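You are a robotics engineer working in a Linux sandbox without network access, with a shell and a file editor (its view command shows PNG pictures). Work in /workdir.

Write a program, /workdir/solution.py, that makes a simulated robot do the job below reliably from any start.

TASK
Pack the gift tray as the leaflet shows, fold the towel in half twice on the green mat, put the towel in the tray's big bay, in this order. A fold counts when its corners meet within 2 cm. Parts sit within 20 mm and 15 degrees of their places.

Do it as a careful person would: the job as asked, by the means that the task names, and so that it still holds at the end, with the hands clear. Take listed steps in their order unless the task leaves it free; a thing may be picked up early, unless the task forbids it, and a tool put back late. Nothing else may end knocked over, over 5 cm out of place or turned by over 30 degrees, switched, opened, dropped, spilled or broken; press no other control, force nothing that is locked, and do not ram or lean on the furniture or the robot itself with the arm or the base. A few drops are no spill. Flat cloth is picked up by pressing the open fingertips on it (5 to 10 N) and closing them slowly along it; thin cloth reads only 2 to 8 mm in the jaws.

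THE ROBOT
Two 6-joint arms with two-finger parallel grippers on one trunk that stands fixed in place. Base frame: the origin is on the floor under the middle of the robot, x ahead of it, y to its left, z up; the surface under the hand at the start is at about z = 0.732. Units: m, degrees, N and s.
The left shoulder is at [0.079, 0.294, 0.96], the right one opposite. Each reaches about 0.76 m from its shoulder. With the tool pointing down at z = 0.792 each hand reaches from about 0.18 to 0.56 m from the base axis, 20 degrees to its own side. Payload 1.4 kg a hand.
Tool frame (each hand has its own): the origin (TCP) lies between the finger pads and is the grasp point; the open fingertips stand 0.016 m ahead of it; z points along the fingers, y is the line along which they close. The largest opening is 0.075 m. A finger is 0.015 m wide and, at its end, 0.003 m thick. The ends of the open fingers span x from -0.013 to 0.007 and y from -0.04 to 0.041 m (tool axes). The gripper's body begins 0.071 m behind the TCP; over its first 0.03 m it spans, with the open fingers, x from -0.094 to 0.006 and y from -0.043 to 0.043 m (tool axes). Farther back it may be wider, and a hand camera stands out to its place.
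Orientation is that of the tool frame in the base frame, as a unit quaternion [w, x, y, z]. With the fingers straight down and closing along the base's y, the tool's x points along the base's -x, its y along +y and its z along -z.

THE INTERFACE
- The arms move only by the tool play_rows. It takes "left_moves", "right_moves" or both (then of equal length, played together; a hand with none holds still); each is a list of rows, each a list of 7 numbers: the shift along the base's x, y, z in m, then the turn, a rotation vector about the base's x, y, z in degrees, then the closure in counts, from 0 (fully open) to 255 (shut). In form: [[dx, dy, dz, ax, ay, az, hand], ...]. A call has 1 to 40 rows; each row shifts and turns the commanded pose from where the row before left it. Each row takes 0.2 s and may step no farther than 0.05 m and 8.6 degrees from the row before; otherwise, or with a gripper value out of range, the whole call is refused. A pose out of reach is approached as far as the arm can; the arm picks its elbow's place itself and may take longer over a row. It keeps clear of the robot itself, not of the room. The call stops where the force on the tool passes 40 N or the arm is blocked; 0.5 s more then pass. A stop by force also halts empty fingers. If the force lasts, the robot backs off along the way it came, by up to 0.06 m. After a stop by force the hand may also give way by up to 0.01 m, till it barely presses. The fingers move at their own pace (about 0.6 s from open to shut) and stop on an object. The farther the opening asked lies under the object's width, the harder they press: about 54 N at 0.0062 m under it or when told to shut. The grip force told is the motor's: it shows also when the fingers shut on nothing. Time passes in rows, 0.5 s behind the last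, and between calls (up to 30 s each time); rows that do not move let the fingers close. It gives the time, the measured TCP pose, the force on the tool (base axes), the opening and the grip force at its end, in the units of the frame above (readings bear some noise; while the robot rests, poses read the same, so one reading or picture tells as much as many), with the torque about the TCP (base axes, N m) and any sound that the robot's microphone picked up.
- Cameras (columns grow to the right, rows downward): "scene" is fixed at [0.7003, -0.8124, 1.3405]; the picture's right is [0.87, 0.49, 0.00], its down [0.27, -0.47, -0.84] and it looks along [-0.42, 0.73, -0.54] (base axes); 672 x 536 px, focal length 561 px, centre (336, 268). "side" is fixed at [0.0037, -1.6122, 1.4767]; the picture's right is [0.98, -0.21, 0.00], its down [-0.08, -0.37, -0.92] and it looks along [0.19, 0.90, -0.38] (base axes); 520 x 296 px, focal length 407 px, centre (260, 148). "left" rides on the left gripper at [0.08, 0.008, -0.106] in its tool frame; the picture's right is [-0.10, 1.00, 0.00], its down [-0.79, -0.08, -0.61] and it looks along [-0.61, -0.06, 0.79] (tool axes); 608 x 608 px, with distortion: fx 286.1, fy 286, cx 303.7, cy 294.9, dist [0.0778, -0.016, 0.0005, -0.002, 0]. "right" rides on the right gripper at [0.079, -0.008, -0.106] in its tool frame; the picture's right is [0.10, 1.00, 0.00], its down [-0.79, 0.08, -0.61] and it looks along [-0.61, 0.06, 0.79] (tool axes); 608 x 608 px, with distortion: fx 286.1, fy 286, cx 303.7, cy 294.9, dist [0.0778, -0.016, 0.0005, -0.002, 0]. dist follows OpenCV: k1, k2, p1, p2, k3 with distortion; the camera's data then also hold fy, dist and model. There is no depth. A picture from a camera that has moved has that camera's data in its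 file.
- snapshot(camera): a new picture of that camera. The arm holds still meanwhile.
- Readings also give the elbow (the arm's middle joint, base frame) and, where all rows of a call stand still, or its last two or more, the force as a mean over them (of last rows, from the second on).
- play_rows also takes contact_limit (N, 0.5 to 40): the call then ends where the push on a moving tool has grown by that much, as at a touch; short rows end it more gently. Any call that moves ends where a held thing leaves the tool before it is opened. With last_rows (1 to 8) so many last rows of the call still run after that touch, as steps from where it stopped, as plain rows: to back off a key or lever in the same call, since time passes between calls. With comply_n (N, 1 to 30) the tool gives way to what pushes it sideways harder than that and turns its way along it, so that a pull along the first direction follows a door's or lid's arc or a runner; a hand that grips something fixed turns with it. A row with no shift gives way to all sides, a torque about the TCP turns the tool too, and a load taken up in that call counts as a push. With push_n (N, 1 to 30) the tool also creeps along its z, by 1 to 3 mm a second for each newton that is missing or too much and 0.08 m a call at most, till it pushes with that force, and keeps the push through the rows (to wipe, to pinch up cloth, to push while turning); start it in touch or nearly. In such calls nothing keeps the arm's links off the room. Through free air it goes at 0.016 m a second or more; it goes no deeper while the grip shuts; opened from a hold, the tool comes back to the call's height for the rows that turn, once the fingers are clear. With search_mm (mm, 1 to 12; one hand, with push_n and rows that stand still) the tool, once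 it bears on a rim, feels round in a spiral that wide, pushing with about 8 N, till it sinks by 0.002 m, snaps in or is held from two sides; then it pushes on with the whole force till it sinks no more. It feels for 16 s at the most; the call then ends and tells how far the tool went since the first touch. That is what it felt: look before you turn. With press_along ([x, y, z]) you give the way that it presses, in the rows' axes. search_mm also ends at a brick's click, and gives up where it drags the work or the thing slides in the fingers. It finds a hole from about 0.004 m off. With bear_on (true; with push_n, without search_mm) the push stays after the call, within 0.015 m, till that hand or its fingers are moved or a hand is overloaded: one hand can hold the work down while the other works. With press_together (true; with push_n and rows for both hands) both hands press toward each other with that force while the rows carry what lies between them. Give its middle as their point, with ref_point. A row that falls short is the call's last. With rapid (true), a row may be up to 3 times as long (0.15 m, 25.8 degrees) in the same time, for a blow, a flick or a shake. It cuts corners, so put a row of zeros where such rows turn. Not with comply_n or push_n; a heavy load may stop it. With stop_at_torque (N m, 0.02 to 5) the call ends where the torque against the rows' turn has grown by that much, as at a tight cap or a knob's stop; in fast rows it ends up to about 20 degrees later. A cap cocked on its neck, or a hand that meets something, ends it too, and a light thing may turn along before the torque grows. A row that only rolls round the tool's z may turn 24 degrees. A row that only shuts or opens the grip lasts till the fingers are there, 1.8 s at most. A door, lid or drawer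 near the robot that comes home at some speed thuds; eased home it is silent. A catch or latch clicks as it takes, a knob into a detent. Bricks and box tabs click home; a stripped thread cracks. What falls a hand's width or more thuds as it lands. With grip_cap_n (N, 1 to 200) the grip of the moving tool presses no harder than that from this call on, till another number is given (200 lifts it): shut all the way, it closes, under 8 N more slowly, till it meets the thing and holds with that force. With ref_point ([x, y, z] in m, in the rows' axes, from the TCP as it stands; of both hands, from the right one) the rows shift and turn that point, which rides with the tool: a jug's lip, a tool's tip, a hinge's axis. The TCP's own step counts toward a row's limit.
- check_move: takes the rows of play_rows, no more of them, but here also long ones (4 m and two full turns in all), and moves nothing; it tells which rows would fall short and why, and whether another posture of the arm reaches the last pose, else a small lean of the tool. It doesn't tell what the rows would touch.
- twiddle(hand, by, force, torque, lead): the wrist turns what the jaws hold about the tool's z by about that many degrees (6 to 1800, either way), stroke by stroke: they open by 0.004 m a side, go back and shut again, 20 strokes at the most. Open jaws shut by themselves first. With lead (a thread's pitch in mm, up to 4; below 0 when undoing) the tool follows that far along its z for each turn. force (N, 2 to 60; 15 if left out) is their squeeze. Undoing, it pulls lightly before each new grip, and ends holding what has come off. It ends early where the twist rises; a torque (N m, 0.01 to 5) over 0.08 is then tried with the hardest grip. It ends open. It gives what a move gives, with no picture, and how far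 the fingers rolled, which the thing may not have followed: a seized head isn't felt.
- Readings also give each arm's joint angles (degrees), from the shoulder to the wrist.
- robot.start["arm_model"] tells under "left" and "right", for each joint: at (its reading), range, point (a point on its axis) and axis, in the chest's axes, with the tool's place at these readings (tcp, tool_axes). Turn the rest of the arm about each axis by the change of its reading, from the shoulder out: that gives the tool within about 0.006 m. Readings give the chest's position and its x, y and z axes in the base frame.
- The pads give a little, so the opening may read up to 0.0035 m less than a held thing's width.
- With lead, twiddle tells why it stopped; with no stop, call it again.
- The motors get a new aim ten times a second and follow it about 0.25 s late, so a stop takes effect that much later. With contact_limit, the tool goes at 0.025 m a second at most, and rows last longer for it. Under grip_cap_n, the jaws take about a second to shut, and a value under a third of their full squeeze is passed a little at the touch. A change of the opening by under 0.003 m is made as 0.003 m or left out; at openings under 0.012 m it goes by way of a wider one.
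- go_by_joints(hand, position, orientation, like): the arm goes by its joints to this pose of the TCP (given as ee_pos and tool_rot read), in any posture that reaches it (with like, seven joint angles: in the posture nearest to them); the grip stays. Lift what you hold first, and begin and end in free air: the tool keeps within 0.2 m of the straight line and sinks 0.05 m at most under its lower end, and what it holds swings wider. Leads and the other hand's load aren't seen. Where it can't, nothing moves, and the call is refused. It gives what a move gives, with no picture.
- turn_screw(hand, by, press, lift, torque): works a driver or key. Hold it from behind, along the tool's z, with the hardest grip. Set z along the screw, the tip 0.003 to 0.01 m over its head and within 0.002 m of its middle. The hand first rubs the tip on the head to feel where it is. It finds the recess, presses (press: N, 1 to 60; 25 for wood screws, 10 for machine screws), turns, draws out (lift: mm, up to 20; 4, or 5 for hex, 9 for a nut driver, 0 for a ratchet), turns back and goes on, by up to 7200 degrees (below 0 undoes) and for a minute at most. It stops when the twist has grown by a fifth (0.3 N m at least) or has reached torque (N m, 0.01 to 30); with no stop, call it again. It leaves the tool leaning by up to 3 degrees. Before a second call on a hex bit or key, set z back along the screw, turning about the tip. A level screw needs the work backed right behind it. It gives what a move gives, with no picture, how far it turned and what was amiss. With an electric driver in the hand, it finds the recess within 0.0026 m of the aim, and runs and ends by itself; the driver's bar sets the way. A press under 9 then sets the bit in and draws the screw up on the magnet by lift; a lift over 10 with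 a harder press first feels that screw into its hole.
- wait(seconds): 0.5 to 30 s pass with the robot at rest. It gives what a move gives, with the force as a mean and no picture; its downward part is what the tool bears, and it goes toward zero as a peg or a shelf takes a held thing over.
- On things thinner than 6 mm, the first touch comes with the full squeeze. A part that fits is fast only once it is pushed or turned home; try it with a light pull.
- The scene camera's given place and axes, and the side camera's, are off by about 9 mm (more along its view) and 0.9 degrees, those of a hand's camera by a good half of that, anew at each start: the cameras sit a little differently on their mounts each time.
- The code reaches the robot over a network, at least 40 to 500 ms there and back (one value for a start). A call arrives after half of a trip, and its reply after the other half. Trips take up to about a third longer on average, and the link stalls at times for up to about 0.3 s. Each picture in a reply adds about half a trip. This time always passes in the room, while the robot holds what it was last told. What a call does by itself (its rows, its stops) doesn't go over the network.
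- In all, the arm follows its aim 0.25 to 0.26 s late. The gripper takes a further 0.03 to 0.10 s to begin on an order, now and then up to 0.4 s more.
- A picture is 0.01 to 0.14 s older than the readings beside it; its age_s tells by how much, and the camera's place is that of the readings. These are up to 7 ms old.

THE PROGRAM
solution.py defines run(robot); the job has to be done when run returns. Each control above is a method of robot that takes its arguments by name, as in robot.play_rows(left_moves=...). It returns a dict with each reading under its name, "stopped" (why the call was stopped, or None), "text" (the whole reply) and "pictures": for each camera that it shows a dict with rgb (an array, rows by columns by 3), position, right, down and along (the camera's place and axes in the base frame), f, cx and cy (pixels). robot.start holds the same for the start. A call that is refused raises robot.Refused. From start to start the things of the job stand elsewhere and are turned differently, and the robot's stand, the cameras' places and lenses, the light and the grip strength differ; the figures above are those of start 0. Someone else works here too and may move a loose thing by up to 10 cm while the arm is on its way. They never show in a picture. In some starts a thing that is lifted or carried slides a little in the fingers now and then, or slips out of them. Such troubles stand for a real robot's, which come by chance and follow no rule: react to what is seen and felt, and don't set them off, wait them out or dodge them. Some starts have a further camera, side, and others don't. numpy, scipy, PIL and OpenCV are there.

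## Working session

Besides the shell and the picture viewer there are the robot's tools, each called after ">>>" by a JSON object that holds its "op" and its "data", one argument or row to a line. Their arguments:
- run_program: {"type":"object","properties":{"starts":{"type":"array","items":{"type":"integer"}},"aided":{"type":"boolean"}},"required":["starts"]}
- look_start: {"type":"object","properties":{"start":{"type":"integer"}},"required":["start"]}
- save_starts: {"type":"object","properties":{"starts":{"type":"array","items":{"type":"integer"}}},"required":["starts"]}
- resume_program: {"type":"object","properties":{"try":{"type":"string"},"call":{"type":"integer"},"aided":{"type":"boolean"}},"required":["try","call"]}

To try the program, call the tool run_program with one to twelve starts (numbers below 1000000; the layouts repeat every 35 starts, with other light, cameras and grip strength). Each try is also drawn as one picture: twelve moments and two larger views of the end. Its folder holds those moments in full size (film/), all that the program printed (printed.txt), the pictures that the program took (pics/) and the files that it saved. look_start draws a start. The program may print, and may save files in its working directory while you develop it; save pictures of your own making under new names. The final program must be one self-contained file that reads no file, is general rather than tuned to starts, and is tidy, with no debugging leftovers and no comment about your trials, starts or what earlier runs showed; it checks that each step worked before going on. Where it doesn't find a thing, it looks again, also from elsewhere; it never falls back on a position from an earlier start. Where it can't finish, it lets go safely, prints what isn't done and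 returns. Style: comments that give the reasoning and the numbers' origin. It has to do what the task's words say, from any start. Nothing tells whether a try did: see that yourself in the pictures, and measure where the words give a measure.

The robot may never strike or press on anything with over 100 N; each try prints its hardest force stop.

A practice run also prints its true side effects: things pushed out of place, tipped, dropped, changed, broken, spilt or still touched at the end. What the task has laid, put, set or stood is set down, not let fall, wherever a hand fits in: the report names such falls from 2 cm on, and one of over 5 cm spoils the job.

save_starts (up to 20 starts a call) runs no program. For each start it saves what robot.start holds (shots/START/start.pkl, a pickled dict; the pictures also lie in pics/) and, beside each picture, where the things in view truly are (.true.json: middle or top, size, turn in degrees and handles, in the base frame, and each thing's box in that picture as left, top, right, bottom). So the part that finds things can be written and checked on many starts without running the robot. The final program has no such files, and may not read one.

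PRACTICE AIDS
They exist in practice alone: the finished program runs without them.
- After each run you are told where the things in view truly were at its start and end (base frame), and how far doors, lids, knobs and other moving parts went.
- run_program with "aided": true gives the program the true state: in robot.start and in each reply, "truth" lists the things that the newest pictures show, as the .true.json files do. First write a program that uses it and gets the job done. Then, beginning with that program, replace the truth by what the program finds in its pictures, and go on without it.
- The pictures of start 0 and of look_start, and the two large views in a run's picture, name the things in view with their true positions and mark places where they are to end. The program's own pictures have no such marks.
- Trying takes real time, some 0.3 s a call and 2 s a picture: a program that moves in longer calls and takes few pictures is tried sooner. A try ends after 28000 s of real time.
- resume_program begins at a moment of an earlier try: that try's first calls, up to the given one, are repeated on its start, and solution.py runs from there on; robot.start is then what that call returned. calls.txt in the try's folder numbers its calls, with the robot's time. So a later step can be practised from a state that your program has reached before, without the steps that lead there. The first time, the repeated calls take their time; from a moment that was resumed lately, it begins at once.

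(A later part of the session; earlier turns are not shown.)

```bash
cd /workdir; cat src/e_arms.py src/f_survey.py
```

```text
# ---------------------------------------------------------------------------------------------
# Moving the arms
# ---------------------------------------------------------------------------------------------

ROW_SHIFT, ROW_TURN = 0.040, 7.0     # per row at full pace, safely under 0.05 m and 8.6 degrees
STRETCHED_ELBOW = 50.0
TRAVEL_MARGIN = 0.010                # the hand trails its path by about this much at full pace


def joint_line(*corners):
    """Joint angles along straight lines between the corners, at most 2 degrees apart."""
    return np.vstack([np.linspace(a, b, 2 + int(np.abs(b - a).max() / 2))
                      for a, b in zip(corners, corners[1:])])


def pose_line(*corners):
    """Poses along straight lines between the corners, at most 8 mm and 3 degrees apart."""
    poses = [corners[0]]
    for a, b in zip(corners, corners[1:]):
        distance, angle = gap(a, b)
        count = 1 + int(max(distance / 0.008, angle / 3))
        poses += [blend(a, b, k / count) for k in range(1, count + 1)]
    return poses


class Arms:
    """Both arms, commanded in true coordinates.

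    Every move is reckoned from where the readings put the arm, so errors of tracking never add up.
    """

    def __init__(self, robot):
        self.robot = robot
        self.calibration = Calibration()
        self.joints, self.opening, self.force = {}, {}, {}
        self.slack = {hand: np.zeros(6) for hand in HANDS}
        self.asked_opening = {hand: OPEN for hand in HANDS}
        self.gains = {hand: np.ones(3) for hand in HANDS}      # each camera's white balance
        self.read(robot.start)

    def read(self, reply):
        for hand in HANDS:
            joints = np.delete(reply[hand + "_joint angles"], 2)
            moved = joints - self.joints.get(hand, joints)
            self.slack[hand] = np.where(abs(moved) > 0.25, -BACKLASH * np.sign(moved), self.slack[hand])
            self.joints[hand] = joints
            self.opening[hand] = reply[hand + "_gripper_width"]
            self.force[hand] = np.array(reply[hand + "_contact_force"])

    def tool(self, hand):
        return self.calibration.true_tool(hand, self.joints[hand], self.slack[hand])

    def reach(self, hand, tools, room=1.0):
        """The joint angles along a run of tool poses; None if the arm cannot follow it."""
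        path = []
        for tool in tools:
            joints = self.calibration.joints_for(hand, tool)
            if joint_room(joints) < room or (path and np.abs(joints - path[-1]).max() > 60):
                return None
            path.append(joints)

    def above(self, hand, tool, height):
        """The pose that much higher, drawn in a little if the arm is at full stretch; else None."""
        inward = unit((ARM_BASE[hand] - tool[:3, 3]) * (1, 1, 0))
        poses = (shifted(tool, height * UP + pull * inward) for pull in np.arange(0, 0.005 + abs(height) / 3, 0.003))
        return next((lifted for lifted in poses if self.reach(hand, [lifted]) is not None), None)

    def headroom(self, hand, joints, space, margin, opening, load=()):
        """How far the arm, and a load given in tool axes, stay above things within the margin."""
        tool = self.calibration.true_tool(hand, joints)
        links = carry(tool @ inverse(arm_chain(hand, joints)[0]), link_points(hand, joints))
        own = np.vstack([hand_points(round(opening, 3)), np.reshape(load, (-1, 3))])
        points = np.vstack([carry(tool, own), links])
        low, high = OTHER_ARM[hand]
        return -1.0 if ((points > low) & (points < high)).all(1).any() else space.headroom(points, margin)

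    def is_free(self, hand, path, space, opening, load=()):
        """Whether a path keeps its distance, which may shrink within 6 degrees of its ends."""
        from_ends = np.minimum(np.abs(path - path[0]).max(1), np.abs(path - path[-1]).max(1))
        for k in np.argsort(np.arange(len(path)) % 5, kind="stable"):     # coarse first
            margin = TRAVEL_MARGIN if from_ends[k] > 6 else 0.0
            if from_ends[k] > 1 and self.headroom(hand, path[k], space, margin, opening, load) < margin:
                return False
        return True

    def send(self, poses, openings, **options):
        """Play rows through the given poses (as the robot reads them); tells why it stopped."""
        rows = {}
        for hand, run in poses.items():
            closures = np.interp(openings[hand], (0, OPEN), (255, 0))
            rows[hand] = [[*map(float, b[:3, 3] - a[:3, 3]),
                           *map(float, rotation_vector(b[:3, :3] @ a[:3, :3].T)), round(closure)]
                          for a, b, closure in zip(run, run[1:], map(float, closures))]
            self.asked_opening[hand] = openings[hand][-1]
        for first in range(0, max(map(len, rows.values())), 40):
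            reply = self.robot.play_rows(
                **{hand + "_moves": rows[hand][first:first + 40] for hand in rows}, **options)
            self.read(reply)
            if reply["stopped"]:
                return reply["stopped"]
        return None

    def follow(self, paths, pace=1.0, opening=None, **options):
        """Follow joint paths of equal length, starting and ending gently."""
        paths = {hand: np.vstack([self.joints[hand], path]) for hand, path in paths.items()}
        steps = []
        for hand, path in paths.items():
            poses = [arm_chain(hand, joints)[0] for joints in path]
            gaps = np.array([gap(a, b) for a, b in zip(poses, poses[1:])])
            steps.append((gaps / (ROW_SHIFT, ROW_TURN)).max(1) / pace + 1e-9)
        progress = np.r_[0, np.max(steps, axis=0).cumsum()]
        # A row at the end lets the arm come to rest; stretched out, it swings for a second more.
        stretched = min(path[-1, 2] for path in paths.values()) < STRETCHED_ELBOW
        rows = np.r_[0, 0.5, np.ones(int(progress[-1])), 0.5, np.zeros(6 if stretched else 1)].cumsum()
        rows *= progress[-1] / rows[-1]
        poses, openings = {}, {}
        for hand, path in paths.items():
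            joints = np.array([np.interp(rows, progress, column) for column in path.T]).T
            poses[hand] = [arm_chain(hand, row)[0] for row in joints]
            openings[hand] = [self.asked_opening[hand] if opening is None else opening] * (len(rows) - 1)
        return self.send(poses, openings, **options)

    def move(self, runs, pace=0.5, **options):
        """Take each tool in a straight line through its poses; tells why it stopped."""
        count = max(len(pose_line(self.tool(hand), run[0])) for hand, run in runs.items())
        paths = {}
        for hand, run in runs.items():
            lead_in = [blend(self.tool(hand), run[0], k / count) for k in range(1, count)]
            paths[hand] = self.reach(hand, lead_in + list(run), room=-3.0)
            if paths[hand] is None:
                raise Trouble(f"the {hand} arm cannot reach where it should go")
        return self.follow(paths, pace, **options)

    def arrive(self, hand, goal, strokes=3):
        """Go slowly to a pose near things; tells whether nothing kept the tool from getting there.

        Friction leaves a stroke up to 5 mm short, so more strokes follow; none if it is 12 mm short.
        """
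        for _ in range(strokes):
            distance, angle = gap(self.tool(hand), goal)
            if distance < 0.0018 and angle < 1.5:
                break
            if self.move({hand: [goal]}, pace=0.2) or gap(self.tool(hand), goal)[0] > 0.012:
                return False
        return self.tool(hand)[2, 3] - goal[2, 3] < 0.006

    def rise(self, hand, height, pace=0.3):
        """Lift or lower the hand, as far as it can be; tells why it stopped."""
        tools = [self.above(hand, self.tool(hand), step) for step in np.linspace(0, height, 7)[1:]]
        tools = [tool for tool in tools if tool is not None]
        return self.move({hand: tools}, pace) if tools else None

    def grip(self, hands, opening, rows=1, **options):
        """Change the opening over a number of rows while the hands stand still."""
        return self.send({hand: [np.eye(4)] * (rows + 1) for hand in hands},
                         {hand: np.linspace(self.asked_opening[hand], opening, rows + 1)[1:]
                          for hand in hands}, **options)

    def route(self, hand, goal, space, opening):
        """A free joint path to the goal: straight if possible, else with the arm drawn up and aside."""
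        start = self.joints[hand]

        def aside(joints, up, out=0, swing=0):
            joints = joints + up * np.array([0, -1, 0.3, 0.4, 0, 0]) + (swing, out, -out, 0, 0, 0)
            return np.clip(joints, JOINT_RANGE[:, 0] + 2, JOINT_RANGE[:, 1] - 2)

        steps = sorted(itertools.product((8, 16, 0, 28), (0, 12, 24, -12), (0, 8, 20, -10)), key=np.linalg.norm)
        detours = [[aside((start + goal) / 2, up)] for up in (0, 8, 16)]
        detours += [[aside(start, *step), aside(goal, *step)] for step in steps]
        detours += [[aside(start, *step), PARKED[hand], aside(goal, *step)] for step in steps]
        paths = (joint_line(start, *detour, goal) for detour in detours)
        return next((path for path in paths if self.is_free(hand, path, space, opening)), None)

    def travel(self, hand, goal, space, opening=OPEN):
        """Take the empty hand through free air to these joint angles."""
        if np.abs(goal - self.joints[hand]).max() < 1 and abs(opening - self.opening[hand]) < 0.004:
            return
        path = self.route(hand, goal, space, max(opening, self.opening[hand]))
        if path is None:
            raise Trouble(f"the {hand} arm finds no free way")
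        if self.follow({hand: path}, opening=opening):
            raise Trouble(f"the {hand} arm was stopped on its way")

    def picture(self, hand):
        view = View(self.robot.snapshot(camera=hand)["pictures"][hand], hand, self.joints[hand],
                    self.slack[hand], self.opening[hand])
        return self.prepare(view)

    def prepare(self, view):
        view.classify(self.gains[view.hand])
        view.mask_hand(self.calibration.mount(view.hand))
        self.calibration.locate(view)
        return view


def posture(hand, x, y, z, heading, tilt, bank):
    return solve_arm(hand, pose((x, y, z), tool_axes(heading, tilt, bank)))


# Out of the other arm's way and high above everything, in front of the own shoulder.
PARKED = {"left": posture("left", 0.29, 0.31, 0.97, 0, 5, 0),
          "right": posture("right", 0.28, -0.42, 0.97, -25, 5, 0)}


def parking_box(hand):
    """The corners of a box around the parked hand and its wrist, with 2 cm to spare."""
    points = np.vstack([carry(arm_chain(hand, PARKED[hand])[0], hand_points(OPEN)), link_points(hand, PARKED[hand])])
    return points.min(0) - 0.02, points.max(0) + 0.02


OTHER_ARM = {"left": parking_box("right"), "right": parking_box("left")}

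# Where the arms look from before anything is known (x, y, z, heading, tilt, bank): high and near
# the robot. Together these views cover the table and turn every joint both ways.
SURVEY = {"left": [(0.42, 0.30, 1.02, 25, 25, 0), (0.44, 0.20, 1.00, -10, 25, 0),
                   (0.48, 0.29, 0.93, -35, 15, -10), (0.45, 0.06, 0.86, -65, 25, -20),
                   (0.23, 0.03, 0.87, -10, 15, -10), (0.34, 0.20, 1.00, -45, 40, 5),
                   (0.23, 0.23, 0.87, 5, -25, -20), (0.30, 0.26, 0.97, 30, 0, 0)],
          "right": [(0.42, -0.15, 1.00, 10, 25, 0), (0.46, 0.00, 0.98, 95, 35, 0),
                    (0.32, -0.21, 0.92, 95, 10, -30), (0.34, -0.33, 0.87, 70, 30, 15),
                    (0.42, -0.54, 0.90, 35, 15, 0), (0.40, -0.42, 1.00, -15, 20, 0),
                    (0.30, -0.24, 0.88, -65, -5, 30)]}


# ---------------------------------------------------------------------------------------------
# Getting to know the workplace
# ---------------------------------------------------------------------------------------------

MAT_COLOUR = np.array([77.0, 111.0, 88.0])     # the mat in white light: every camera's reference
COARSE_TO_FINE = (30, 30, 20, 15, 10, 6, 4, 3, 2, 1.5, 1, 1, 1)
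LEAFLET_HALF = np.array([0.0965, 0.210])      # its footprint; it leans back and is 0.265 high
LEAFLET = np.array([(x, y, z) for y in (-0.222, 0.222)       # with 12 mm to spare all round
                    for x, z in ((-0.114, 0), (0.0, 0.275), (0.04, 0.275), (0.109, 0))])


def look_around(arms, places):
    views = []
    for hand in HANDS:
        for place in places[hand]:
            if arms.follow({hand: joint_line(arms.joints[hand], posture(hand, *place))}):
                raise Trouble(f"the {hand} arm was stopped while looking around")
            views.append(arms.picture(hand))
        arms.follow({hand: joint_line(arms.joints[hand], PARKED[hand])})
    return views


def calibrate(arms, views):
    """Calibrate from scratch on these views; tells whether mat and tray were found and fit."""
    calibration = arms.calibration = Calibration()
    for hand in HANDS:
        own = [view for view in views if view.hand == hand]
        green = np.vstack([view.colours[opened(view.green & view.clear, 2)] for view in own])
        if len(green) < 2000:
            return False
        arms.gains[hand] = arms.gains[hand] * MAT_COLOUR / np.median(green, axis=0)
        calibration.set_mount(hand, *fit_mount(hand, own))
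        for view in own:
            arms.prepare(view)
    mat = find_rectangle(TABLE_GRID.gather(views, MAT_Z, lambda v: 1.0 * v.green - v.table), MAT_HALF)
    calibration.state[Calibration.MAT] = mat * (1e3, 1e3, 1)
    # The mat alone settles the arms well enough to look for the tray; then both count.
    typical, spread = calibration.state.copy(), calibration.covariance.copy()
    calibration.refine(views, COARSE_TO_FINE, with_tray=False)
    typical[Calibration.TRAY] = calibration.state[Calibration.TRAY] = rough_tray(views)
    calibration.covariance = spread
    return all(map(fits_well, calibration.refine(views, COARSE_TO_FINE[3:], expected=typical)))


def rough_tray(views):
    """The tray is where wood is seen and no view shows the table or the mat."""
    evidence = TABLE_GRID.gather(views, 0.75, lambda v: 1.0 * v.wood - 5 * opened(v.table | v.green, 2))
    return find_rectangle(evidence, TRAY_HALF) * (1e3, 1e3, 1)


def tray_misfit(view, place):
    """Of the strips along a tray's outline, the share that shows table inside it or wood outside."""
    pixels = np.argwhere(view.clear[::6, ::6]) * 6
    rays = view.rays(pixels[:, ::-1])
    misses = outline_misses(view.camera, rays, place, TRAY_HALF, [TABLE_Z, TRAY_TOP_Z])
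    steep = unit(rays) @ view.camera[2, :3] < -0.5
    strips = tuple(pixels[steep & (np.abs(np.abs(misses) - 25) < 15)].T)
    outside = misses[steep & (np.abs(np.abs(misses) - 25) < 15)] > 0
    wrong = np.where(outside, view.wood[strips], (view.table | view.green)[strips])
    return wrong.sum() / (len(wrong) + 100)


def fits_well(misses):
    return len(misses) > 200 and np.median(misses) < 0.8


def find_surroundings(views, calibration):
    """The tall things next to the work, as convex solids: the leaflet, and the wall on the left.

    Both stand where no view shows the table.
    """
    local = TABLE_GRID.local(calibration.mat)
    seen = TABLE_GRID.gather(views, TABLE_Z, lambda view: opened(view.table | view.green, 2)) > 0.5
    seen |= (np.abs(local) < MAT_HALF).all(-1)
    seen |= (np.abs(TABLE_GRID.local(calibration.tray)) < TRAY_HALF + 0.01).all(-1)
    beyond_mat = (local[..., 0] > MAT_HALF[0]) & (np.abs(local[..., 1]) < 0.6)
    # The leaflet faces the robot. What lies behind its ridge is hidden anyway and tells nothing.
    evidence = np.where(seen, -1.0, beyond_mat & (local[..., 0] < MAT_HALF[0] + LEAFLET_HALF[0] * 2.5))
    x, y, yaw = find_rectangle(evidence, LEAFLET_HALF, np.arange(-30, 31, 1.5))
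    leaflet = carry(flat_pose(x, y, TABLE_Z, yaw), LEAFLET)
    # The table ends along the mat's short side, where the share of it seen drops off. A skirting
    # board keeps it 17 mm from the wall.
    ys = local[seen & (np.abs(local[..., 0] - 0.08) < 0.25), 1]
    wall_y = max(np.arange(MAT_HALF[1] + 0.1, 0.8, 0.002),
                 key=lambda y: np.sum(np.sign(y - ys) * np.maximum(1 - np.abs(y - ys) / 0.04, 0)))
    wall = carry(calibration.mat, box_corners((-0.6, wall_y + 0.014, 0), (0.7, wall_y + 0.4, 1)))
    return [leaflet, wall, carry(calibration.tray, NEIGHBOURS)]


def find_stripes(views, calibration):
    """The towel's white stripes, each as the points of a thin solid with 4 mm to spare."""
    grid = Grid(calibration.mat[:2, 3] - 0.25, calibration.mat[:2, 3] + 0.25, 0.002)
    white = grid.gather(views, TOWEL_Z, lambda view: 1.0 - 2 * (view.green | view.blue | view.table)) > 0
    white &= (np.abs(grid.local(calibration.mat)) < MAT_HALF).all(-1)
    labels, count = ndimage.label(grown(opened(white, 1), 2))
    stripes = [grid.points[labels == k + 1] for k in range(count)]
    return [np.vstack([np.c_[points, np.full(len(points), z)] for z in (MAT_Z, MAT_Z + 0.003)])
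            for points in stripes if len(points) > 200]


def survey(arms):
    """Look around and calibrate. Returns the views."""
    arms.follow({"right": joint_line(arms.joints["right"], PARKED["right"])})
    arms.follow({"left": joint_line(arms.joints["left"], PARKED["left"])})
    views = look_around(arms, SURVEY)
    if not calibrate(arms, views):
        # Look again, from a little higher and with the hands turned.
        views = look_around(arms, {hand: [(x, y, z + 0.02, heading - 10, tilt, bank)
                                          for x, y, z, heading, tilt, bank in SURVEY[hand]]
                                   for hand in HANDS})
        if not calibrate(arms, views):
            raise Trouble("the mat and the tray were not found")
    return views
```

```bash
cd /workdir; cat src/h_scene.py
```

```text
# ---------------------------------------------------------------------------------------------
# Keeping track of the parts
# ---------------------------------------------------------------------------------------------

Match = collections.namedtuple("Match", "score pose quality seen")
# How far (m, degrees) a part may plausibly be from where it is expected, along and about x, y, z.
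STANDING = (0.02, 0.02, 0, 0, 0, 20)
LEANING = (0.02, 0.02, 0.01, 15, 15, 20)
IN_JAWS = (0.008, 0.001, 0.008, 1.5, 8, 1.5)      # in tool axes: it slides and turns between the pads
GOOD_MATCH = 0.2         # mean evidence under a silhouette: about 0.3 to 1 on the part, under 0 beside it
SAFE_Z = 0.835           # with the TCP this high, the fingertips clear the tallest part
SIGHT_LINE = rot_y(-15)[:, 2]       # in tool axes: from the camera, well clear of the fingertips


class Scene:
    """Where things are, and how to look at them."""

    def __init__(self, arms):
        self.arms = arms
        self.parts = make_parts()
        self.surroundings, self.stripes = [], []

    def fixtures(self):
        calibration = self.arms.calibration
        solids = [carry(calibration.tray, corners) for corners in TRAY_SOLIDS]
        solids.append(carry(calibration.mat, box_corners((*-MAT_HALF, -0.002), (*MAT_HALF, 0))))
        solids.append(carry(calibration.mat, box_corners((*-TOWEL_HALF, 0), (*TOWEL_HALF, TOWEL_Z - MAT_Z))))
        return solids

    def others(self, part):
        return [other for other in self.parts if other is not part and other.pose is not None]

    def space(self, without=None):
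        parts = [corners for part in self.others(without) for corners in part.solids()]
        return Space(self.fixtures() + parts + self.surroundings + ROBOT_SOLIDS)

    def backdrop(self, without=None):
        """What the cameras see around a part, from back to front."""
        calibration = self.arms.calibration
        solids = [Solid(carry(calibration.mat, TABLE_CLOUD), "table")]
        solids += [Solid(carry(calibration.mat, MAT_CLOUD), "mat", "cloth")]
        solids += [Solid(points, "mat", "cloth", "stripe") for points in self.stripes]
        solids += [Solid(carry(calibration.tray, cloud), "wood") for cloud in TRAY_CLOUDS]
        solids += [Solid(corners) for corners in self.surroundings[::2]]     # leaflet, neighbours: any colour
        for part in self.others(without):
            solids += [Solid(corners, colour) for corners, (colour, _) in zip(part.solids(), part.pieces)]
        return solids

    def in_tray(self, frame):
        return (np.abs(carry(inverse(self.arms.calibration.tray), frame[:3, 3])[:2]) < TRAY_HALF).all()

    def is_packed(self, part):
        """Within 13 mm and 10 degrees of its place: the task's 20 and 15, less the eyes' error."""
        place = self.arms.calibration.tray @ flat_pose(*part.place, 0, part.turns[0])
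        return (part.pose is not None and part.is_near(place, 0.013, 10)
                and abs(part.pose[2, 3] - TRAY_FLOOR_Z) < 0.006)

    def rested(self, part, frame):
        """This pose, lowered or raised till the part stands on what is under its middle."""
        on_mat = np.abs(carry(inverse(self.arms.calibration.mat) @ frame, part.middle)[:2])
        ground = (TRAY_FLOOR_Z if self.in_tray(frame) else TOWEL_Z if (on_mat < TOWEL_HALF).all()
                  else MAT_Z if (on_mat < MAT_HALF).all() else TABLE_Z)
        return shifted(frame, (ground - carry(frame, part.corners)[:, 2].min()) * UP)

    # ---- Taking pictures

    def go(self, hand, joints, opening=OPEN):
        """Take one hand to these joint angles, the other having got out of its way."""
        space = self.space()
        for other in HANDS:
            if other != hand:
                self.arms.travel(other, PARKED[other], space)
        self.arms.travel(hand, joints, space, opening)

    def look(self, hand):
        """A picture. It refines the calibration and shows whether the tray has been moved."""
        calibration, view = self.arms.calibration, self.arms.picture(hand)
        if tray_misfit(view, calibration.place(Calibration.TRAY)) > 0.15:
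            self.follow_tray(view)
        calibration.refine([view], (3, 2, 1, 1))
        return view

    def follow_tray(self, view):
        """Find the tray anew, if this view leaves no doubt where it is; what is in it goes along."""
        calibration = self.arms.calibration
        before, packed = calibration.tray, [part for part in self.others(None) if self.in_tray(part.pose)]
        trial = copy.deepcopy(calibration)
        trial.reset(Calibration.TRAY, rough_tray([view]), np.diag([20, 20, 4]) ** 2)
        trial.refine([view], COARSE_TO_FINE)
        if tray_misfit(view, trial.place(Calibration.TRAY)) < 0.05 and gap(before, trial.tray)[0] < 0.12:
            calibration.state, calibration.covariance = trial.state, trial.covariance
            for part in packed:
                part.pose = calibration.tray @ inverse(before) @ part.pose

    def look_at(self, target, distance=0.24, unlike=None, steep=False):
        """A picture of a point from well above it; if asked, from straight above or unlike a given view."""
        arms, space, options = self.arms, self.space(), []
        for hand, heading, tilt, extra in itertools.product(HANDS, range(0, 360, 20), (-15, 0, 15, 30), (0, 0.08)):
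            axes = tool_axes(heading, tilt)
            ray = axes @ SIGHT_LINE
            tool = pose(target - (distance + extra) * ray - axes @ nominal_mount(hand)[:3, 3], axes)
            joints = arms.calibration.rough_joints(hand, tool)
            if joint_room(joints) > 4 and tool[2, 3] > SAFE_Z:
                cost = 20 / joint_room(joints) + (joints[5] / 70) ** 2 + ((tilt - 5) / 25) ** 2
                cost += np.abs(joints - arms.joints[hand]).max() / 100 + 40 * extra
                cost += 10 * steep * np.linalg.norm(ray[:2])
                if unlike is not None:
                    cost -= 8 * min(np.linalg.norm(ray - unit(target - unlike.camera[:3, 3])), 0.8)
                options.append((cost, hand, joints, target - np.linspace(0.1, distance)[:, None] * ray))
        for _, hand, joints, sight in sorted(options, key=lambda option: option[0]):
            if (space.headroom(sight, 0.0) > 0 and arms.headroom(hand, joints, space, 0.015, OPEN) > 0.015
                    and arms.route(hand, joints, space, OPEN) is not None):
                self.go(hand, joints)
                return self.look(hand)
        return None

    # ---- Finding parts in them

    def match(self, part, frame, views, solids, spreads=STANDING, axes=np.eye(3)):
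        """The pose near this one that fits the views best, and how well it does."""
        for _ in range(3):
            screens = [facing_screen(view, part, frame, solids) for view in views]
            before, (frame, score) = frame, polish(part, frame, screens, axes, spreads)
            if gap(before, frame)[0] < 0.008:
                break
        areas = np.array([screen.areas(part, frame) for screen in screens]) + 1e-9
        return Match(score, frame, score / areas[:, 0].sum(), (areas[:, 0] / areas[:, 1]).max())

    def in_jaws(self, part, held, squeeze, view):
        """Match a held part, expected at `held` in the tool frame and squeezed to this share."""
        squeezed, solids = view.tool @ np.diag([1, squeeze, 1, 1]) @ held, self.backdrop(part)
        matches = [self.match(part, shifted(squeezed, -sunk * UP), [view], solids, IN_JAWS, view.tool[:3, :3])
                   for sunk in (0.0, 0.016)]
        # Having slid far down is the less likely, so it has to fit better by a tenth.
        match = matches[int(matches[1].score > 1.1 * abs(matches[0].score))]
        return match._replace(pose=inverse(view.tool) @ match.pose @ np.linalg.inv(squeezed) @ view.tool @ held)

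    def match_anyhow(self, part, views, spot, solids, attitudes):
        """The best match near a spot, with the part turned in any way about the vertical."""
        matches = []
        for attitude, first in itertools.product(attitudes, (0, 180)):      # heel and toe look much alike
            turns = [rot_z(first + yaw) @ attitude for yaw in range(0, 180, 10)]
            frames = [self.rested(part, pose(spot - turn @ part.middle, turn)) for turn in turns]
            best = sweep(part, views, frames, solids)
            matches.append(self.match(part, self.rested(part, best), views, solids))
        # Fallen over is the less likely, so it has to fit better by a twentieth.
        return max(matches, key=lambda match: match.score * (1.05 if match.pose[2, 2] > 0.9 else 1))

    def find(self, part, views, around, reach, attitudes=(np.eye(3),)):
        """The best match within reach of a point; None if there is no good one."""
        solids, matches = self.backdrop(part), []
        middle = np.r_[around[:2], TABLE_Z + part.middle[2]]
        for spot in likely_spots(part, views, middle, reach, solids)[:3]:
            near = [view for view in sorted(views, key=lambda view: -view.shows(spot))[:4] if view.shows(spot)]
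            if near:
                matches.append(self.match_anyhow(part, near, spot, solids, attitudes))
        matches = [match for match in matches if match.quality > GOOD_MATCH and match.seen > 0.4]
        return max(matches, key=lambda match: match.quality, default=None)

    def examine(self, part, spot, view):
        """Add a view of a spot from another side; tells whether the part is there, however it lies."""
        views = [view, self.look_at(spot, unlike=view) or view]
        flat = self.find(part, views, spot, 0.04, [np.eye(3)] + part.topples)
        if flat:
            part.pose = self.flat_or_leaning(part, flat, views)
        return bool(flat)

    def flat_or_leaning(self, part, flat, views):
        """Two views tell whether a part that matches lying flat does so, or leans on something."""
        leaning = self.match(part, flat.pose, views, self.backdrop(part), LEANING)
        raised = carry(leaning.pose, part.middle)[2] - carry(flat.pose, part.middle)[2]
        return leaning.pose if raised > 0.004 and leaning.score > 1.03 * flat.score else flat.pose

    def inspect(self, part, view):
        """Add a view from another side to see how a part has come to rest."""
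        views = [view, self.look_at(carry(part.pose, part.middle), unlike=view) or view]
        part.pose = self.flat_or_leaning(part, self.match(part, part.pose, views, self.backdrop(part)), views)

    def search(self, part):
        """Look for a part in more and more places, beginning where it was last."""
        calibration = self.arms.calibration
        for hand in HANDS:      # nothing low may move while it is not known where the part is
            if self.arms.tool(hand)[2, 3] < SAFE_Z - 0.01:
                self.arms.rise(hand, SAFE_Z - self.arms.tool(hand)[2, 3])
        spots = [carry(calibration.mat, (x, y, 0.015))
                 for y in (0.41, 0.27, 0.08, -0.12, -0.33, -0.52) for x in (-0.08, 0.08, 0.24 if y > 0.2 else 0)]
        if part.hint is not None:
            spots.sort(key=lambda spot: np.linalg.norm(spot - part.hint))
            spots.insert(0, np.r_[part.hint[:2], spots[0][2]])
        for spot in spots:
            view = self.look_at(spot, 0.28)
            match = view and self.find(part, [view], spot, 0.16, [np.eye(3)] + part.topples)
            spot = match and carry(match.pose, part.middle)
            if match and self.examine(part, spot, view if view.shows(spot) > 3.5 else self.look_at(spot) or view):
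                if part.hint is not None and np.linalg.norm(carry(part.pose, part.middle) - part.hint) < 0.01:
                    part.false_alarms += 1
                return
        raise Trouble(f"the {part.name} was not found")

    def recheck(self, part, view):
        """Update a part from a close view. Tells whether it and its neighbours are still there."""
        match = self.match(part, part.pose, [view], self.backdrop(part))
        if match.quality < GOOD_MATCH or gap(part.pose, match.pose)[0] > 0.015:
            part.lose()
            return False
        part.pose = match.pose
        for other in self.others(part):
            middle = carry(other.pose, other.middle)
            if other.false_alarms < 2 and view.shows(middle) > 3 and gap(other.pose, part.pose)[0] < 0.2:
                match = self.match(other, other.pose, [view], self.backdrop(other))
                if match.seen > 0.6 and (match.quality < GOOD_MATCH or gap(other.pose, match.pose)[0] > 0.015):
                    other.lose()
                    return False
        return True

    def tell_slides_apart(self, views):
        """Read LEFT and RIGHT on the heels, from nearer if need be, and name the slides by that."""
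        slides, lead = self.parts[:2], 0.0
        for attempt in range(3):
            for slide, sign in zip(slides, (1, -1)):
                heel = carry(slide.pose, WORD_MIDDLE)
                if attempt:
                    views = [self.look_at(heel, 0.2, views[-1] if attempt > 1 else None) or views[-1]]
                # A word that is there correlates by 0.45 to 0.9, anything else by 0.33 at most.
                scores = [read_heel(view, slide.pose) for view in views if view.shows(heel)]
                lead += sum(sign * (left - right) for left, right in scores if max(left, right) > 0.45)
            if abs(lead) > 0.4:
                break
        if abs(lead) < 0.2:
            raise Trouble("the left slide cannot be told from the right one")
        if lead < 0:
            slides[0].pose, slides[1].pose = slides[1].pose, slides[0].pose

    def explore(self):
        """Calibrate, and find everything. The parts are expected to the left of the mat."""
        views = survey(self.arms)
        calibration = self.arms.calibration
        self.surroundings = find_surroundings(views, calibration)
        self.stripes = find_stripes(views, calibration)
        for part in sorted(self.parts, key=lambda part: -part.radius):      # large ones hide small ones
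            match = self.find(part, views, carry(calibration.mat, (0.08, 0.28, 0)), 0.28)
            if match and match.quality > 0.55:
                part.pose = match.pose
            else:
                part.hint = match and carry(match.pose, part.middle)
                self.search(part)
        self.tell_slides_apart(views)
```

```bash
cd /workdir; for s in 0 5 18; do echo == $s; grep -v '^#' runs/025_start$s/out.txt | grep -v '^FOUND' | cut -c1-230; done
```

```text
== 0
explore 11s
MEASURED 1 [ 1. -1.] 2.7 [263. 373.]
TOWEL m1 [[-125, -202, 3], [137, -186, 4], [119, 196, 3], [-143, 180, 3]] c1-c0 [262, 16] c2-c3 [262, 16] c2-c0 [244, 398] c3-c0 [-18, 382] spread 467
CHECKPOINT 40
pinch_pose right [ 130. -153.    3.] z [-0.11  0.13 -0.98] y [-0.99 -0.05  0.1 ]
landing_pose right [-113. -193.   11.] z [ 0.08  0.14 -0.99] y [-1.   -0.03 -0.09]
pinch_pose left [117. 158.   3.] z [-0.1  -0.14 -0.98] y [ 0.99  0.02 -0.1 ]
landing_pose left [-124.  150.   11.] z [ 0.01 -0.14 -0.99] y [1.   0.04 0.  ]
!PINCH FAILED 1 [0.0437, 0.044]
MEASURED 1 [ 3. -1.] 3.0 [260. 372.]
TOWEL m1 [[-118, -202, 3], [137, -183, 9], [122, 193, 3], [-138, 180, 3]] c1-c0 [255, 19] c2-c3 [260, 13] c2-c0 [240, 395] c3-c0 [-20, 382] spread 462
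pinch_pose right [ 130. -151.    3.] z [-0.11  0.13 -0.98] y [-0.99 -0.06  0.1 ]
landing_pose right [-107. -193.   11.] z [ 0.17  0.14 -0.98] y [-0.98 -0.02 -0.17]
pinch_pose left [117. 158.   3.] z [-0.1  -0.14 -0.98] y [ 0.99  0.03 -0.1 ]
landing_pose left [-125.  149.   11.] z [ 0.01 -0.14 -0.99] y [1.   0.04 0.  ]
PINCH 1 [0.0025, 0.0025]
TOWEL held [[-112, -202, 3], [-41, -198, 88], [-62, 170, 72], [-133, 179, 3]] c1-c0 [71, 4] c2-c3 [71, -9] c2-c0 [50, 372] c3-c0 [-21, 381] spread 397
  tip [ -42. -171.   64.]
TOWEL held [[-112, -202, 3], [-41, -198, 88], [-62, 170, 72], [-133, 179, 3]] c1-c0 [71, 4] c2-c3 [71, -9] c2-c0 [50, 372] c3-c0 [-21, 381] spread 397
  tip [-55. 141.  61.]
MEASURED 2 [-64.  -4.] 2.7 [130. 380.]
TOWEL m2 [[-112, -202, 3], [-119, -197, 12], [-132, 183, 10], [-136, 179, 3]] c1-c0 [-7, 5] c2-c3 [4, 4] c2-c0 [-20, 385] c3-c0 [-24, 381] spread 386
CHECKPOINT 91
TOWEL  [[-112, -202, 3], [-119, -197, 12], [-132, 183, 10], [-136, 179, 3]] c1-c0 [-7, 5] c2-c3 [4, 4] c2-c0 [-20, 385] c3-c0 [-24, 381] spread 386
pinch_pose left [-99. 169.   5.] z [-0.06 -0.15 -0.99] y [-0.05  0.99 -0.14]
landing_pose left [ -83. -199.   15.] z [-0.18 -0.67 -0.72] y [-0.31  0.73 -0.6 ]
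PINCH 2 [0.0071]
TOWEL held [[-117, -185, 3], [-124, -177, 12], [-116, -72, 108], [-119, -72, 90]] c1-c0 [-7, 8] c2-c3 [3, 0] c2-c0 [1, 113] c3-c0 [-2, 113] spread 154
  tip [-87. -86.  93.]
MEASURED 4 [-70. -96.] 3.8 [137. 196.]
TOWEL m4 [[-122, -186, 3], [-128, -180, 10], [-114, -202, 14], [-128, -181, 23]] c1-c0 [-6, 6] c2-c3 [14, -21] c2-c0 [8, -16] c3-c0 [-6, 5] spread 27
CHECKPOINT 113
TOWEL  [[-122, -186, 3], [-128, -180, 10], [-114, -202, 14], [-128, -181, 23]] c1-c0 [-6, 6] c2-c3 [14, -21] c2-c0 [8, -16] c3-c0 [-6, 5] spread 27
Traceback (most recent call last):
  File "solution.py", line 2355, in run
    try: arms=experiment(tap,arms) or arms
              ~~~~~~~~~~^^^^^^^^^^
  File "solution.py", line 2446, in experiment
    sc=Scene(arms); sc.explore(); towel_part(tap,sc)
                                  ~~~~~~~~~~^^^^^^^^
  File "solution.py", line 2443, in towel_part
    T.stow(); sc.look_at(carry(arms.calibration.tray,(0,.09,0)),.28,steep=True); L=tcorners(tap,arms,'stowed'); print('S',(L[1:]-L[0])[:,:2].round().tolist(),round(max(np.linalg.norm(a-b) for a in L for b in L)))
    ~~~~~~^^
  File "solution.py", line 2302, in stow
    tools = {"right": self.pinch_pose("right", outward, corners["right"], [0])[0]}
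                      ~~~~~~~~~~~~~~~^^^^^^^^^^^^^^^^^^^^^^^^^^^^^^^^^^^^^^^^^
  File "solution.py", line 2388, in g
    t=time.process_time(); r=f(self,*a,**k); after(self,a,r,time.process_time()-t); return r
                             ~^^^^^^^^^^^^^
  File "solution.py", line 2196, in pinch_pose
    raise Trouble(f"the {hand} hand cannot reach the towel's edge")
<run_path>.Trouble: the right hand cannot reach the towel's edge

== 5
explore 12s
MEASURED 1 [0. 2.] 2.7 [262. 378.]
TOWEL m1 [[-125, -202, 3], [137, -186, 4], [119, 196, 3], [-143, 180, 3]] c1-c0 [262, 16] c2-c3 [262, 16] c2-c0 [244, 398] c3-c0 [-18, 382] spread 467
CHECKPOINT 38
pinch_pose right [ 131. -150.    4.] z [ 0.08  0.59 -0.8 ] y [-0.97  0.24  0.08]
landing_pose right [-115. -166.   11.] z [ 0.19  0.22 -0.96] y [-0.91 -0.33 -0.26]
pinch_pose left [117. 163.   4.] z [-0.06 -0.35 -0.93] y [ 0.99  0.09 -0.1 ]
landing_pose left [-129.  150.   11.] z [ 0.25 -0.15 -0.96] y [ 0.97 -0.01  0.26]
PINCH 1 [0.0023, 0.0024]
TOWEL held [[-109, -202, 3], [-40, -179, 90], [-65, 174, 76], [-135, 179, 3]] c1-c0 [69, 23] c2-c3 [70, -5] c2-c0 [44, 376] c3-c0 [-26, 381] spread 386
  tip [ -42. -156.   69.]
TOWEL held [[-109, -202, 3], [-40, -179, 90], [-65, 174, 76], [-135, 179, 3]] c1-c0 [69, 23] c2-c3 [70, -5] c2-c0 [44, 376] c3-c0 [-26, 381] spread 386
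  tip [-59. 148.  65.]
MEASURED 2 [-60.  -5.] 4.6 [129. 379.]
TOWEL m2 [[-110, -202, 3], [-105, -202, 11], [-136, 172, 12], [-135, 179, 3]] c1-c0 [5, 0] c2-c3 [-1, -7] c2-c0 [-26, 374] c3-c0 [-25, 381] spread 382
CHECKPOINT 64
TOWEL  [[-110, -202, 3], [-105, -202, 11], [-136, 172, 12], [-135, 179, 3]] c1-c0 [5, 0] c2-c3 [-1, -7] c2-c0 [-26, 374] c3-c0 [-25, 381] spread 382
pinch_pose left [-94. 167.   5.] z [ 0.15 -0.13 -0.98] y [-0.06  0.99 -0.14]
landing_pose left [ -67. -196.   14.] z [ 0.14 -0.08 -0.99] y [-0.06  0.99 -0.09]
!PINCH FAILED 2 [0.0459]
MEASURED 2 [-61.  -4.] 4.5 [129. 379.]
TOWEL m2 [[-110, -202, 3], [-105, -202, 11], [-136, 172, 12], [-135, 179, 3]] c1-c0 [5, 0] c2-c3 [-1, -7] c2-c0 [-26, 374] c3-c0 [-25, 381] spread 382
pinch_pose left [-95. 166.   5.] z [ 0.15 -0.13 -0.98] y [-0.05  0.99 -0.14]
landing_pose left [ -68. -198.   14.] z [ 0.14 -0.08 -0.99] y [-0.06  0.99 -0.09]
!PINCH FAILED 2 [0.0459]
MEASURED 2 [-61.  -5.] 4.5 [129. 379.]
TOWEL m2 [[-110, -202, 3], [-105, -202, 11], [-136, 172, 12], [-135, 179, 3]] c1-c0 [5, 0] c2-c3 [-1, -7] c2-c0 [-26, 374] c3-c0 [-25, 381] spread 382
pinch_pose left [-95. 166.   5.] z [ 0.15 -0.13 -0.98] y [-0.05  0.99 -0.14]
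landing_pose left [ -68. -197.   14.] z [ 0.14 -0.08 -0.99] y [-0.06  0.99 -0.09]
!PINCH FAILED 2 [0.0459]
MEASURED 2 [-61.  -4.] 4.5 [129. 379.]
TOWEL m2 [[-110, -202, 3], [-105, -202, 11], [-136, 172, 12], [-135, 179, 3]] c1-c0 [5, 0] c2-c3 [-1, -7] c2-c0 [-26, 374] c3-c0 [-25, 381] spread 382
pinch_pose left [-95. 166.   5.] z [ 0.15 -0.13 -0.98] y [-0.05  0.99 -0.14]
landing_pose left [ -68. -197.   14.] z [ 0.14 -0.08 -0.99] y [-0.06  0.99 -0.09]
!PINCH FAILED 2 [0.0459]
MEASURED 2 [-61.  -4.] 4.4 [128. 379.]
TOWEL m2 [[-110, -202, 3], [-105, -202, 11], [-136, 172, 12], [-135, 179, 3]] c1-c0 [5, 0] c2-c3 [-1, -7] c2-c0 [-26, 374] c3-c0 [-25, 381] spread 382
Traceback (most recent call last):
  File "solution.py", line 2355, in run
    try: arms=experiment(tap,arms) or arms
              ~~~~~~~~~~^^^^^^^^^^
  File "solution.py", line 2446, in experiment
    sc=Scene(arms); sc.explore(); towel_part(tap,sc)
                                  ~~~~~~~~~~^^^^^^^^
  File "solution.py", line 2442, in towel_part
    T.fold((0,1),{'left':(-1,0)},[0],.08,(0,0)); checkpoint(tap,T); L=tcorners(tap,arms); print('F2',(L[1:]-L[0])[:,:2].round().tolist(),end=' ')
    ~~~~~~^^^^^^^^^^^^^^^^^^^^^^^^^^^^^^^^^^^^^
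  File "solution.py", line 2270, in fold
    raise Trouble("the towel could not be pinched")
<run_path>.Trouble: the towel could not be pinched

== 18
explore 11s
MEASURED 1 [ 1. -0.] 2.7 [263. 374.]
TOWEL m1 [[-125, -202, 3], [137, -186, 4], [119, 196, 3], [-143, 180, 3]] c1-c0 [262, 16] c2-c3 [262, 16] c2-c0 [244, 398] c3-c0 [-18, 382] spread 467
CHECKPOINT 39
pinch_pose right [ 131. -146.    4.] z [ 0.04  0.48 -0.88] y [-0.97  0.24  0.09]
landing_pose right [-116. -167.   11.] z [ 0.19  0.23 -0.96] y [-0.9  -0.35 -0.26]
pinch_pose left [120. 155.   4.] z [ 0.13 -0.33 -0.93] y [ 0.8   0.59 -0.1 ]
landing_pose left [-131.  149.   11.] z [ 0.15 -0.25 -0.96] y [ 0.84 -0.48  0.26]
PINCH 1 [0.0022, 0.0025]
TOWEL held [[-117, -198, 3], [-42, -176, 91], [-42, 174, 81], [-123, 179, 3]] c1-c0 [75, 22] c2-c3 [81, -5] c2-c0 [75, 372] c3-c0 [-6, 377] spread 387
  tip [ -45. -153.   69.]
TOWEL held [[-117, -198, 3], [-42, -176, 91], [-42, 174, 81], [-123, 179, 3]] c1-c0 [75, 22] c2-c3 [81, -5] c2-c0 [75, 372] c3-c0 [-6, 377] spread 387
  tip [-54. 142.  69.]
MEASURED 2 [-56.  -2.] 0.6 [131. 378.]
TOWEL m2 [[-118, -197, 3], [-115, -191, 11], [-112, 189, 9], [-121, 184, 3]] c1-c0 [3, 6] c2-c3 [9, 5] c2-c0 [6, 386] c3-c0 [-3, 381] spread 386
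CHECKPOINT 65
TOWEL  [[-118, -197, 3], [-115, -191, 11], [-112, 189, 9], [-121, 184, 3]] c1-c0 [3, 6] c2-c3 [9, 5] c2-c0 [6, 386] c3-c0 [-3, 381] spread 386
pinch_pose left [-79. 174.   5.] z [ 0.14 -0.14 -0.98] y [ 0.    0.99 -0.14]
landing_pose left [ -75. -197.   14.] z [ 0.12 -0.64 -0.76] y [ 0.08  0.77 -0.64]
PINCH 2 [0.0067]
TOWEL held [[-123, -180, 3], [-121, -171, 11], [-102, -67, 106], [-96, -63, 77]] c1-c0 [2, 9] c2-c3 [-6, -4] c2-c0 [21, 113] c3-c0 [27, 117] spread 154
  tip [-73. -80.  94.]
MEASURED 4 [-57. -98.] -0.0 [134. 196.]
TOWEL m4 [[-122, -183, 3], [-121, -174, 11], [-113, -196, 11], [-120, -176, 19]] c1-c0 [1, 9] c2-c3 [7, -20] c2-c0 [9, -13] c3-c0 [2, 7] spread 23
CHECKPOINT 88
TOWEL  [[-122, -183, 3], [-121, -174, 11], [-113, -196, 11], [-120, -176, 19]] c1-c0 [1, 9] c2-c3 [7, -20] c2-c0 [9, -13] c3-c0 [2, 7] spread 23
Traceback (most recent call last):
  File "solution.py", line 2355, in run
    try: arms=experiment(tap,arms) or arms
              ~~~~~~~~~~^^^^^^^^^^
  File "solution.py", line 2446, in experiment
    sc=Scene(arms); sc.explore(); towel_part(tap,sc)
                                  ~~~~~~~~~~^^^^^^^^
  File "solution.py", line 2443, in towel_part
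    T.stow(); sc.look_at(carry(arms.calibration.tray,(0,.09,0)),.28,steep=True); L=tcorners(tap,arms,'stowed'); print('S',(L[1:]-L[0])[:,:2].round().tolist(),round(max(np.linalg.norm(a-b) for a in L for b in L)))
    ~~~~~~^^
  File "solution.py", line 2302, in stow
    tools = {"right": self.pinch_pose("right", outward, corners["right"], [0])[0]}
                      ~~~~~~~~~~~~~~~^^^^^^^^^^^^^^^^^^^^^^^^^^^^^^^^^^^^^^^^^
  File "solution.py", line 2388, in g
    t=time.process_time(); r=f(self,*a,**k); after(self,a,r,time.process_time()-t); return r
                             ~^^^^^^^^^^^^^
  File "solution.py", line 2196, in pinch_pose
    raise Trouble(f"the {hand} hand cannot reach the towel's edge")
<run_path>.Trouble: the right hand cannot reach the towel's edge
```

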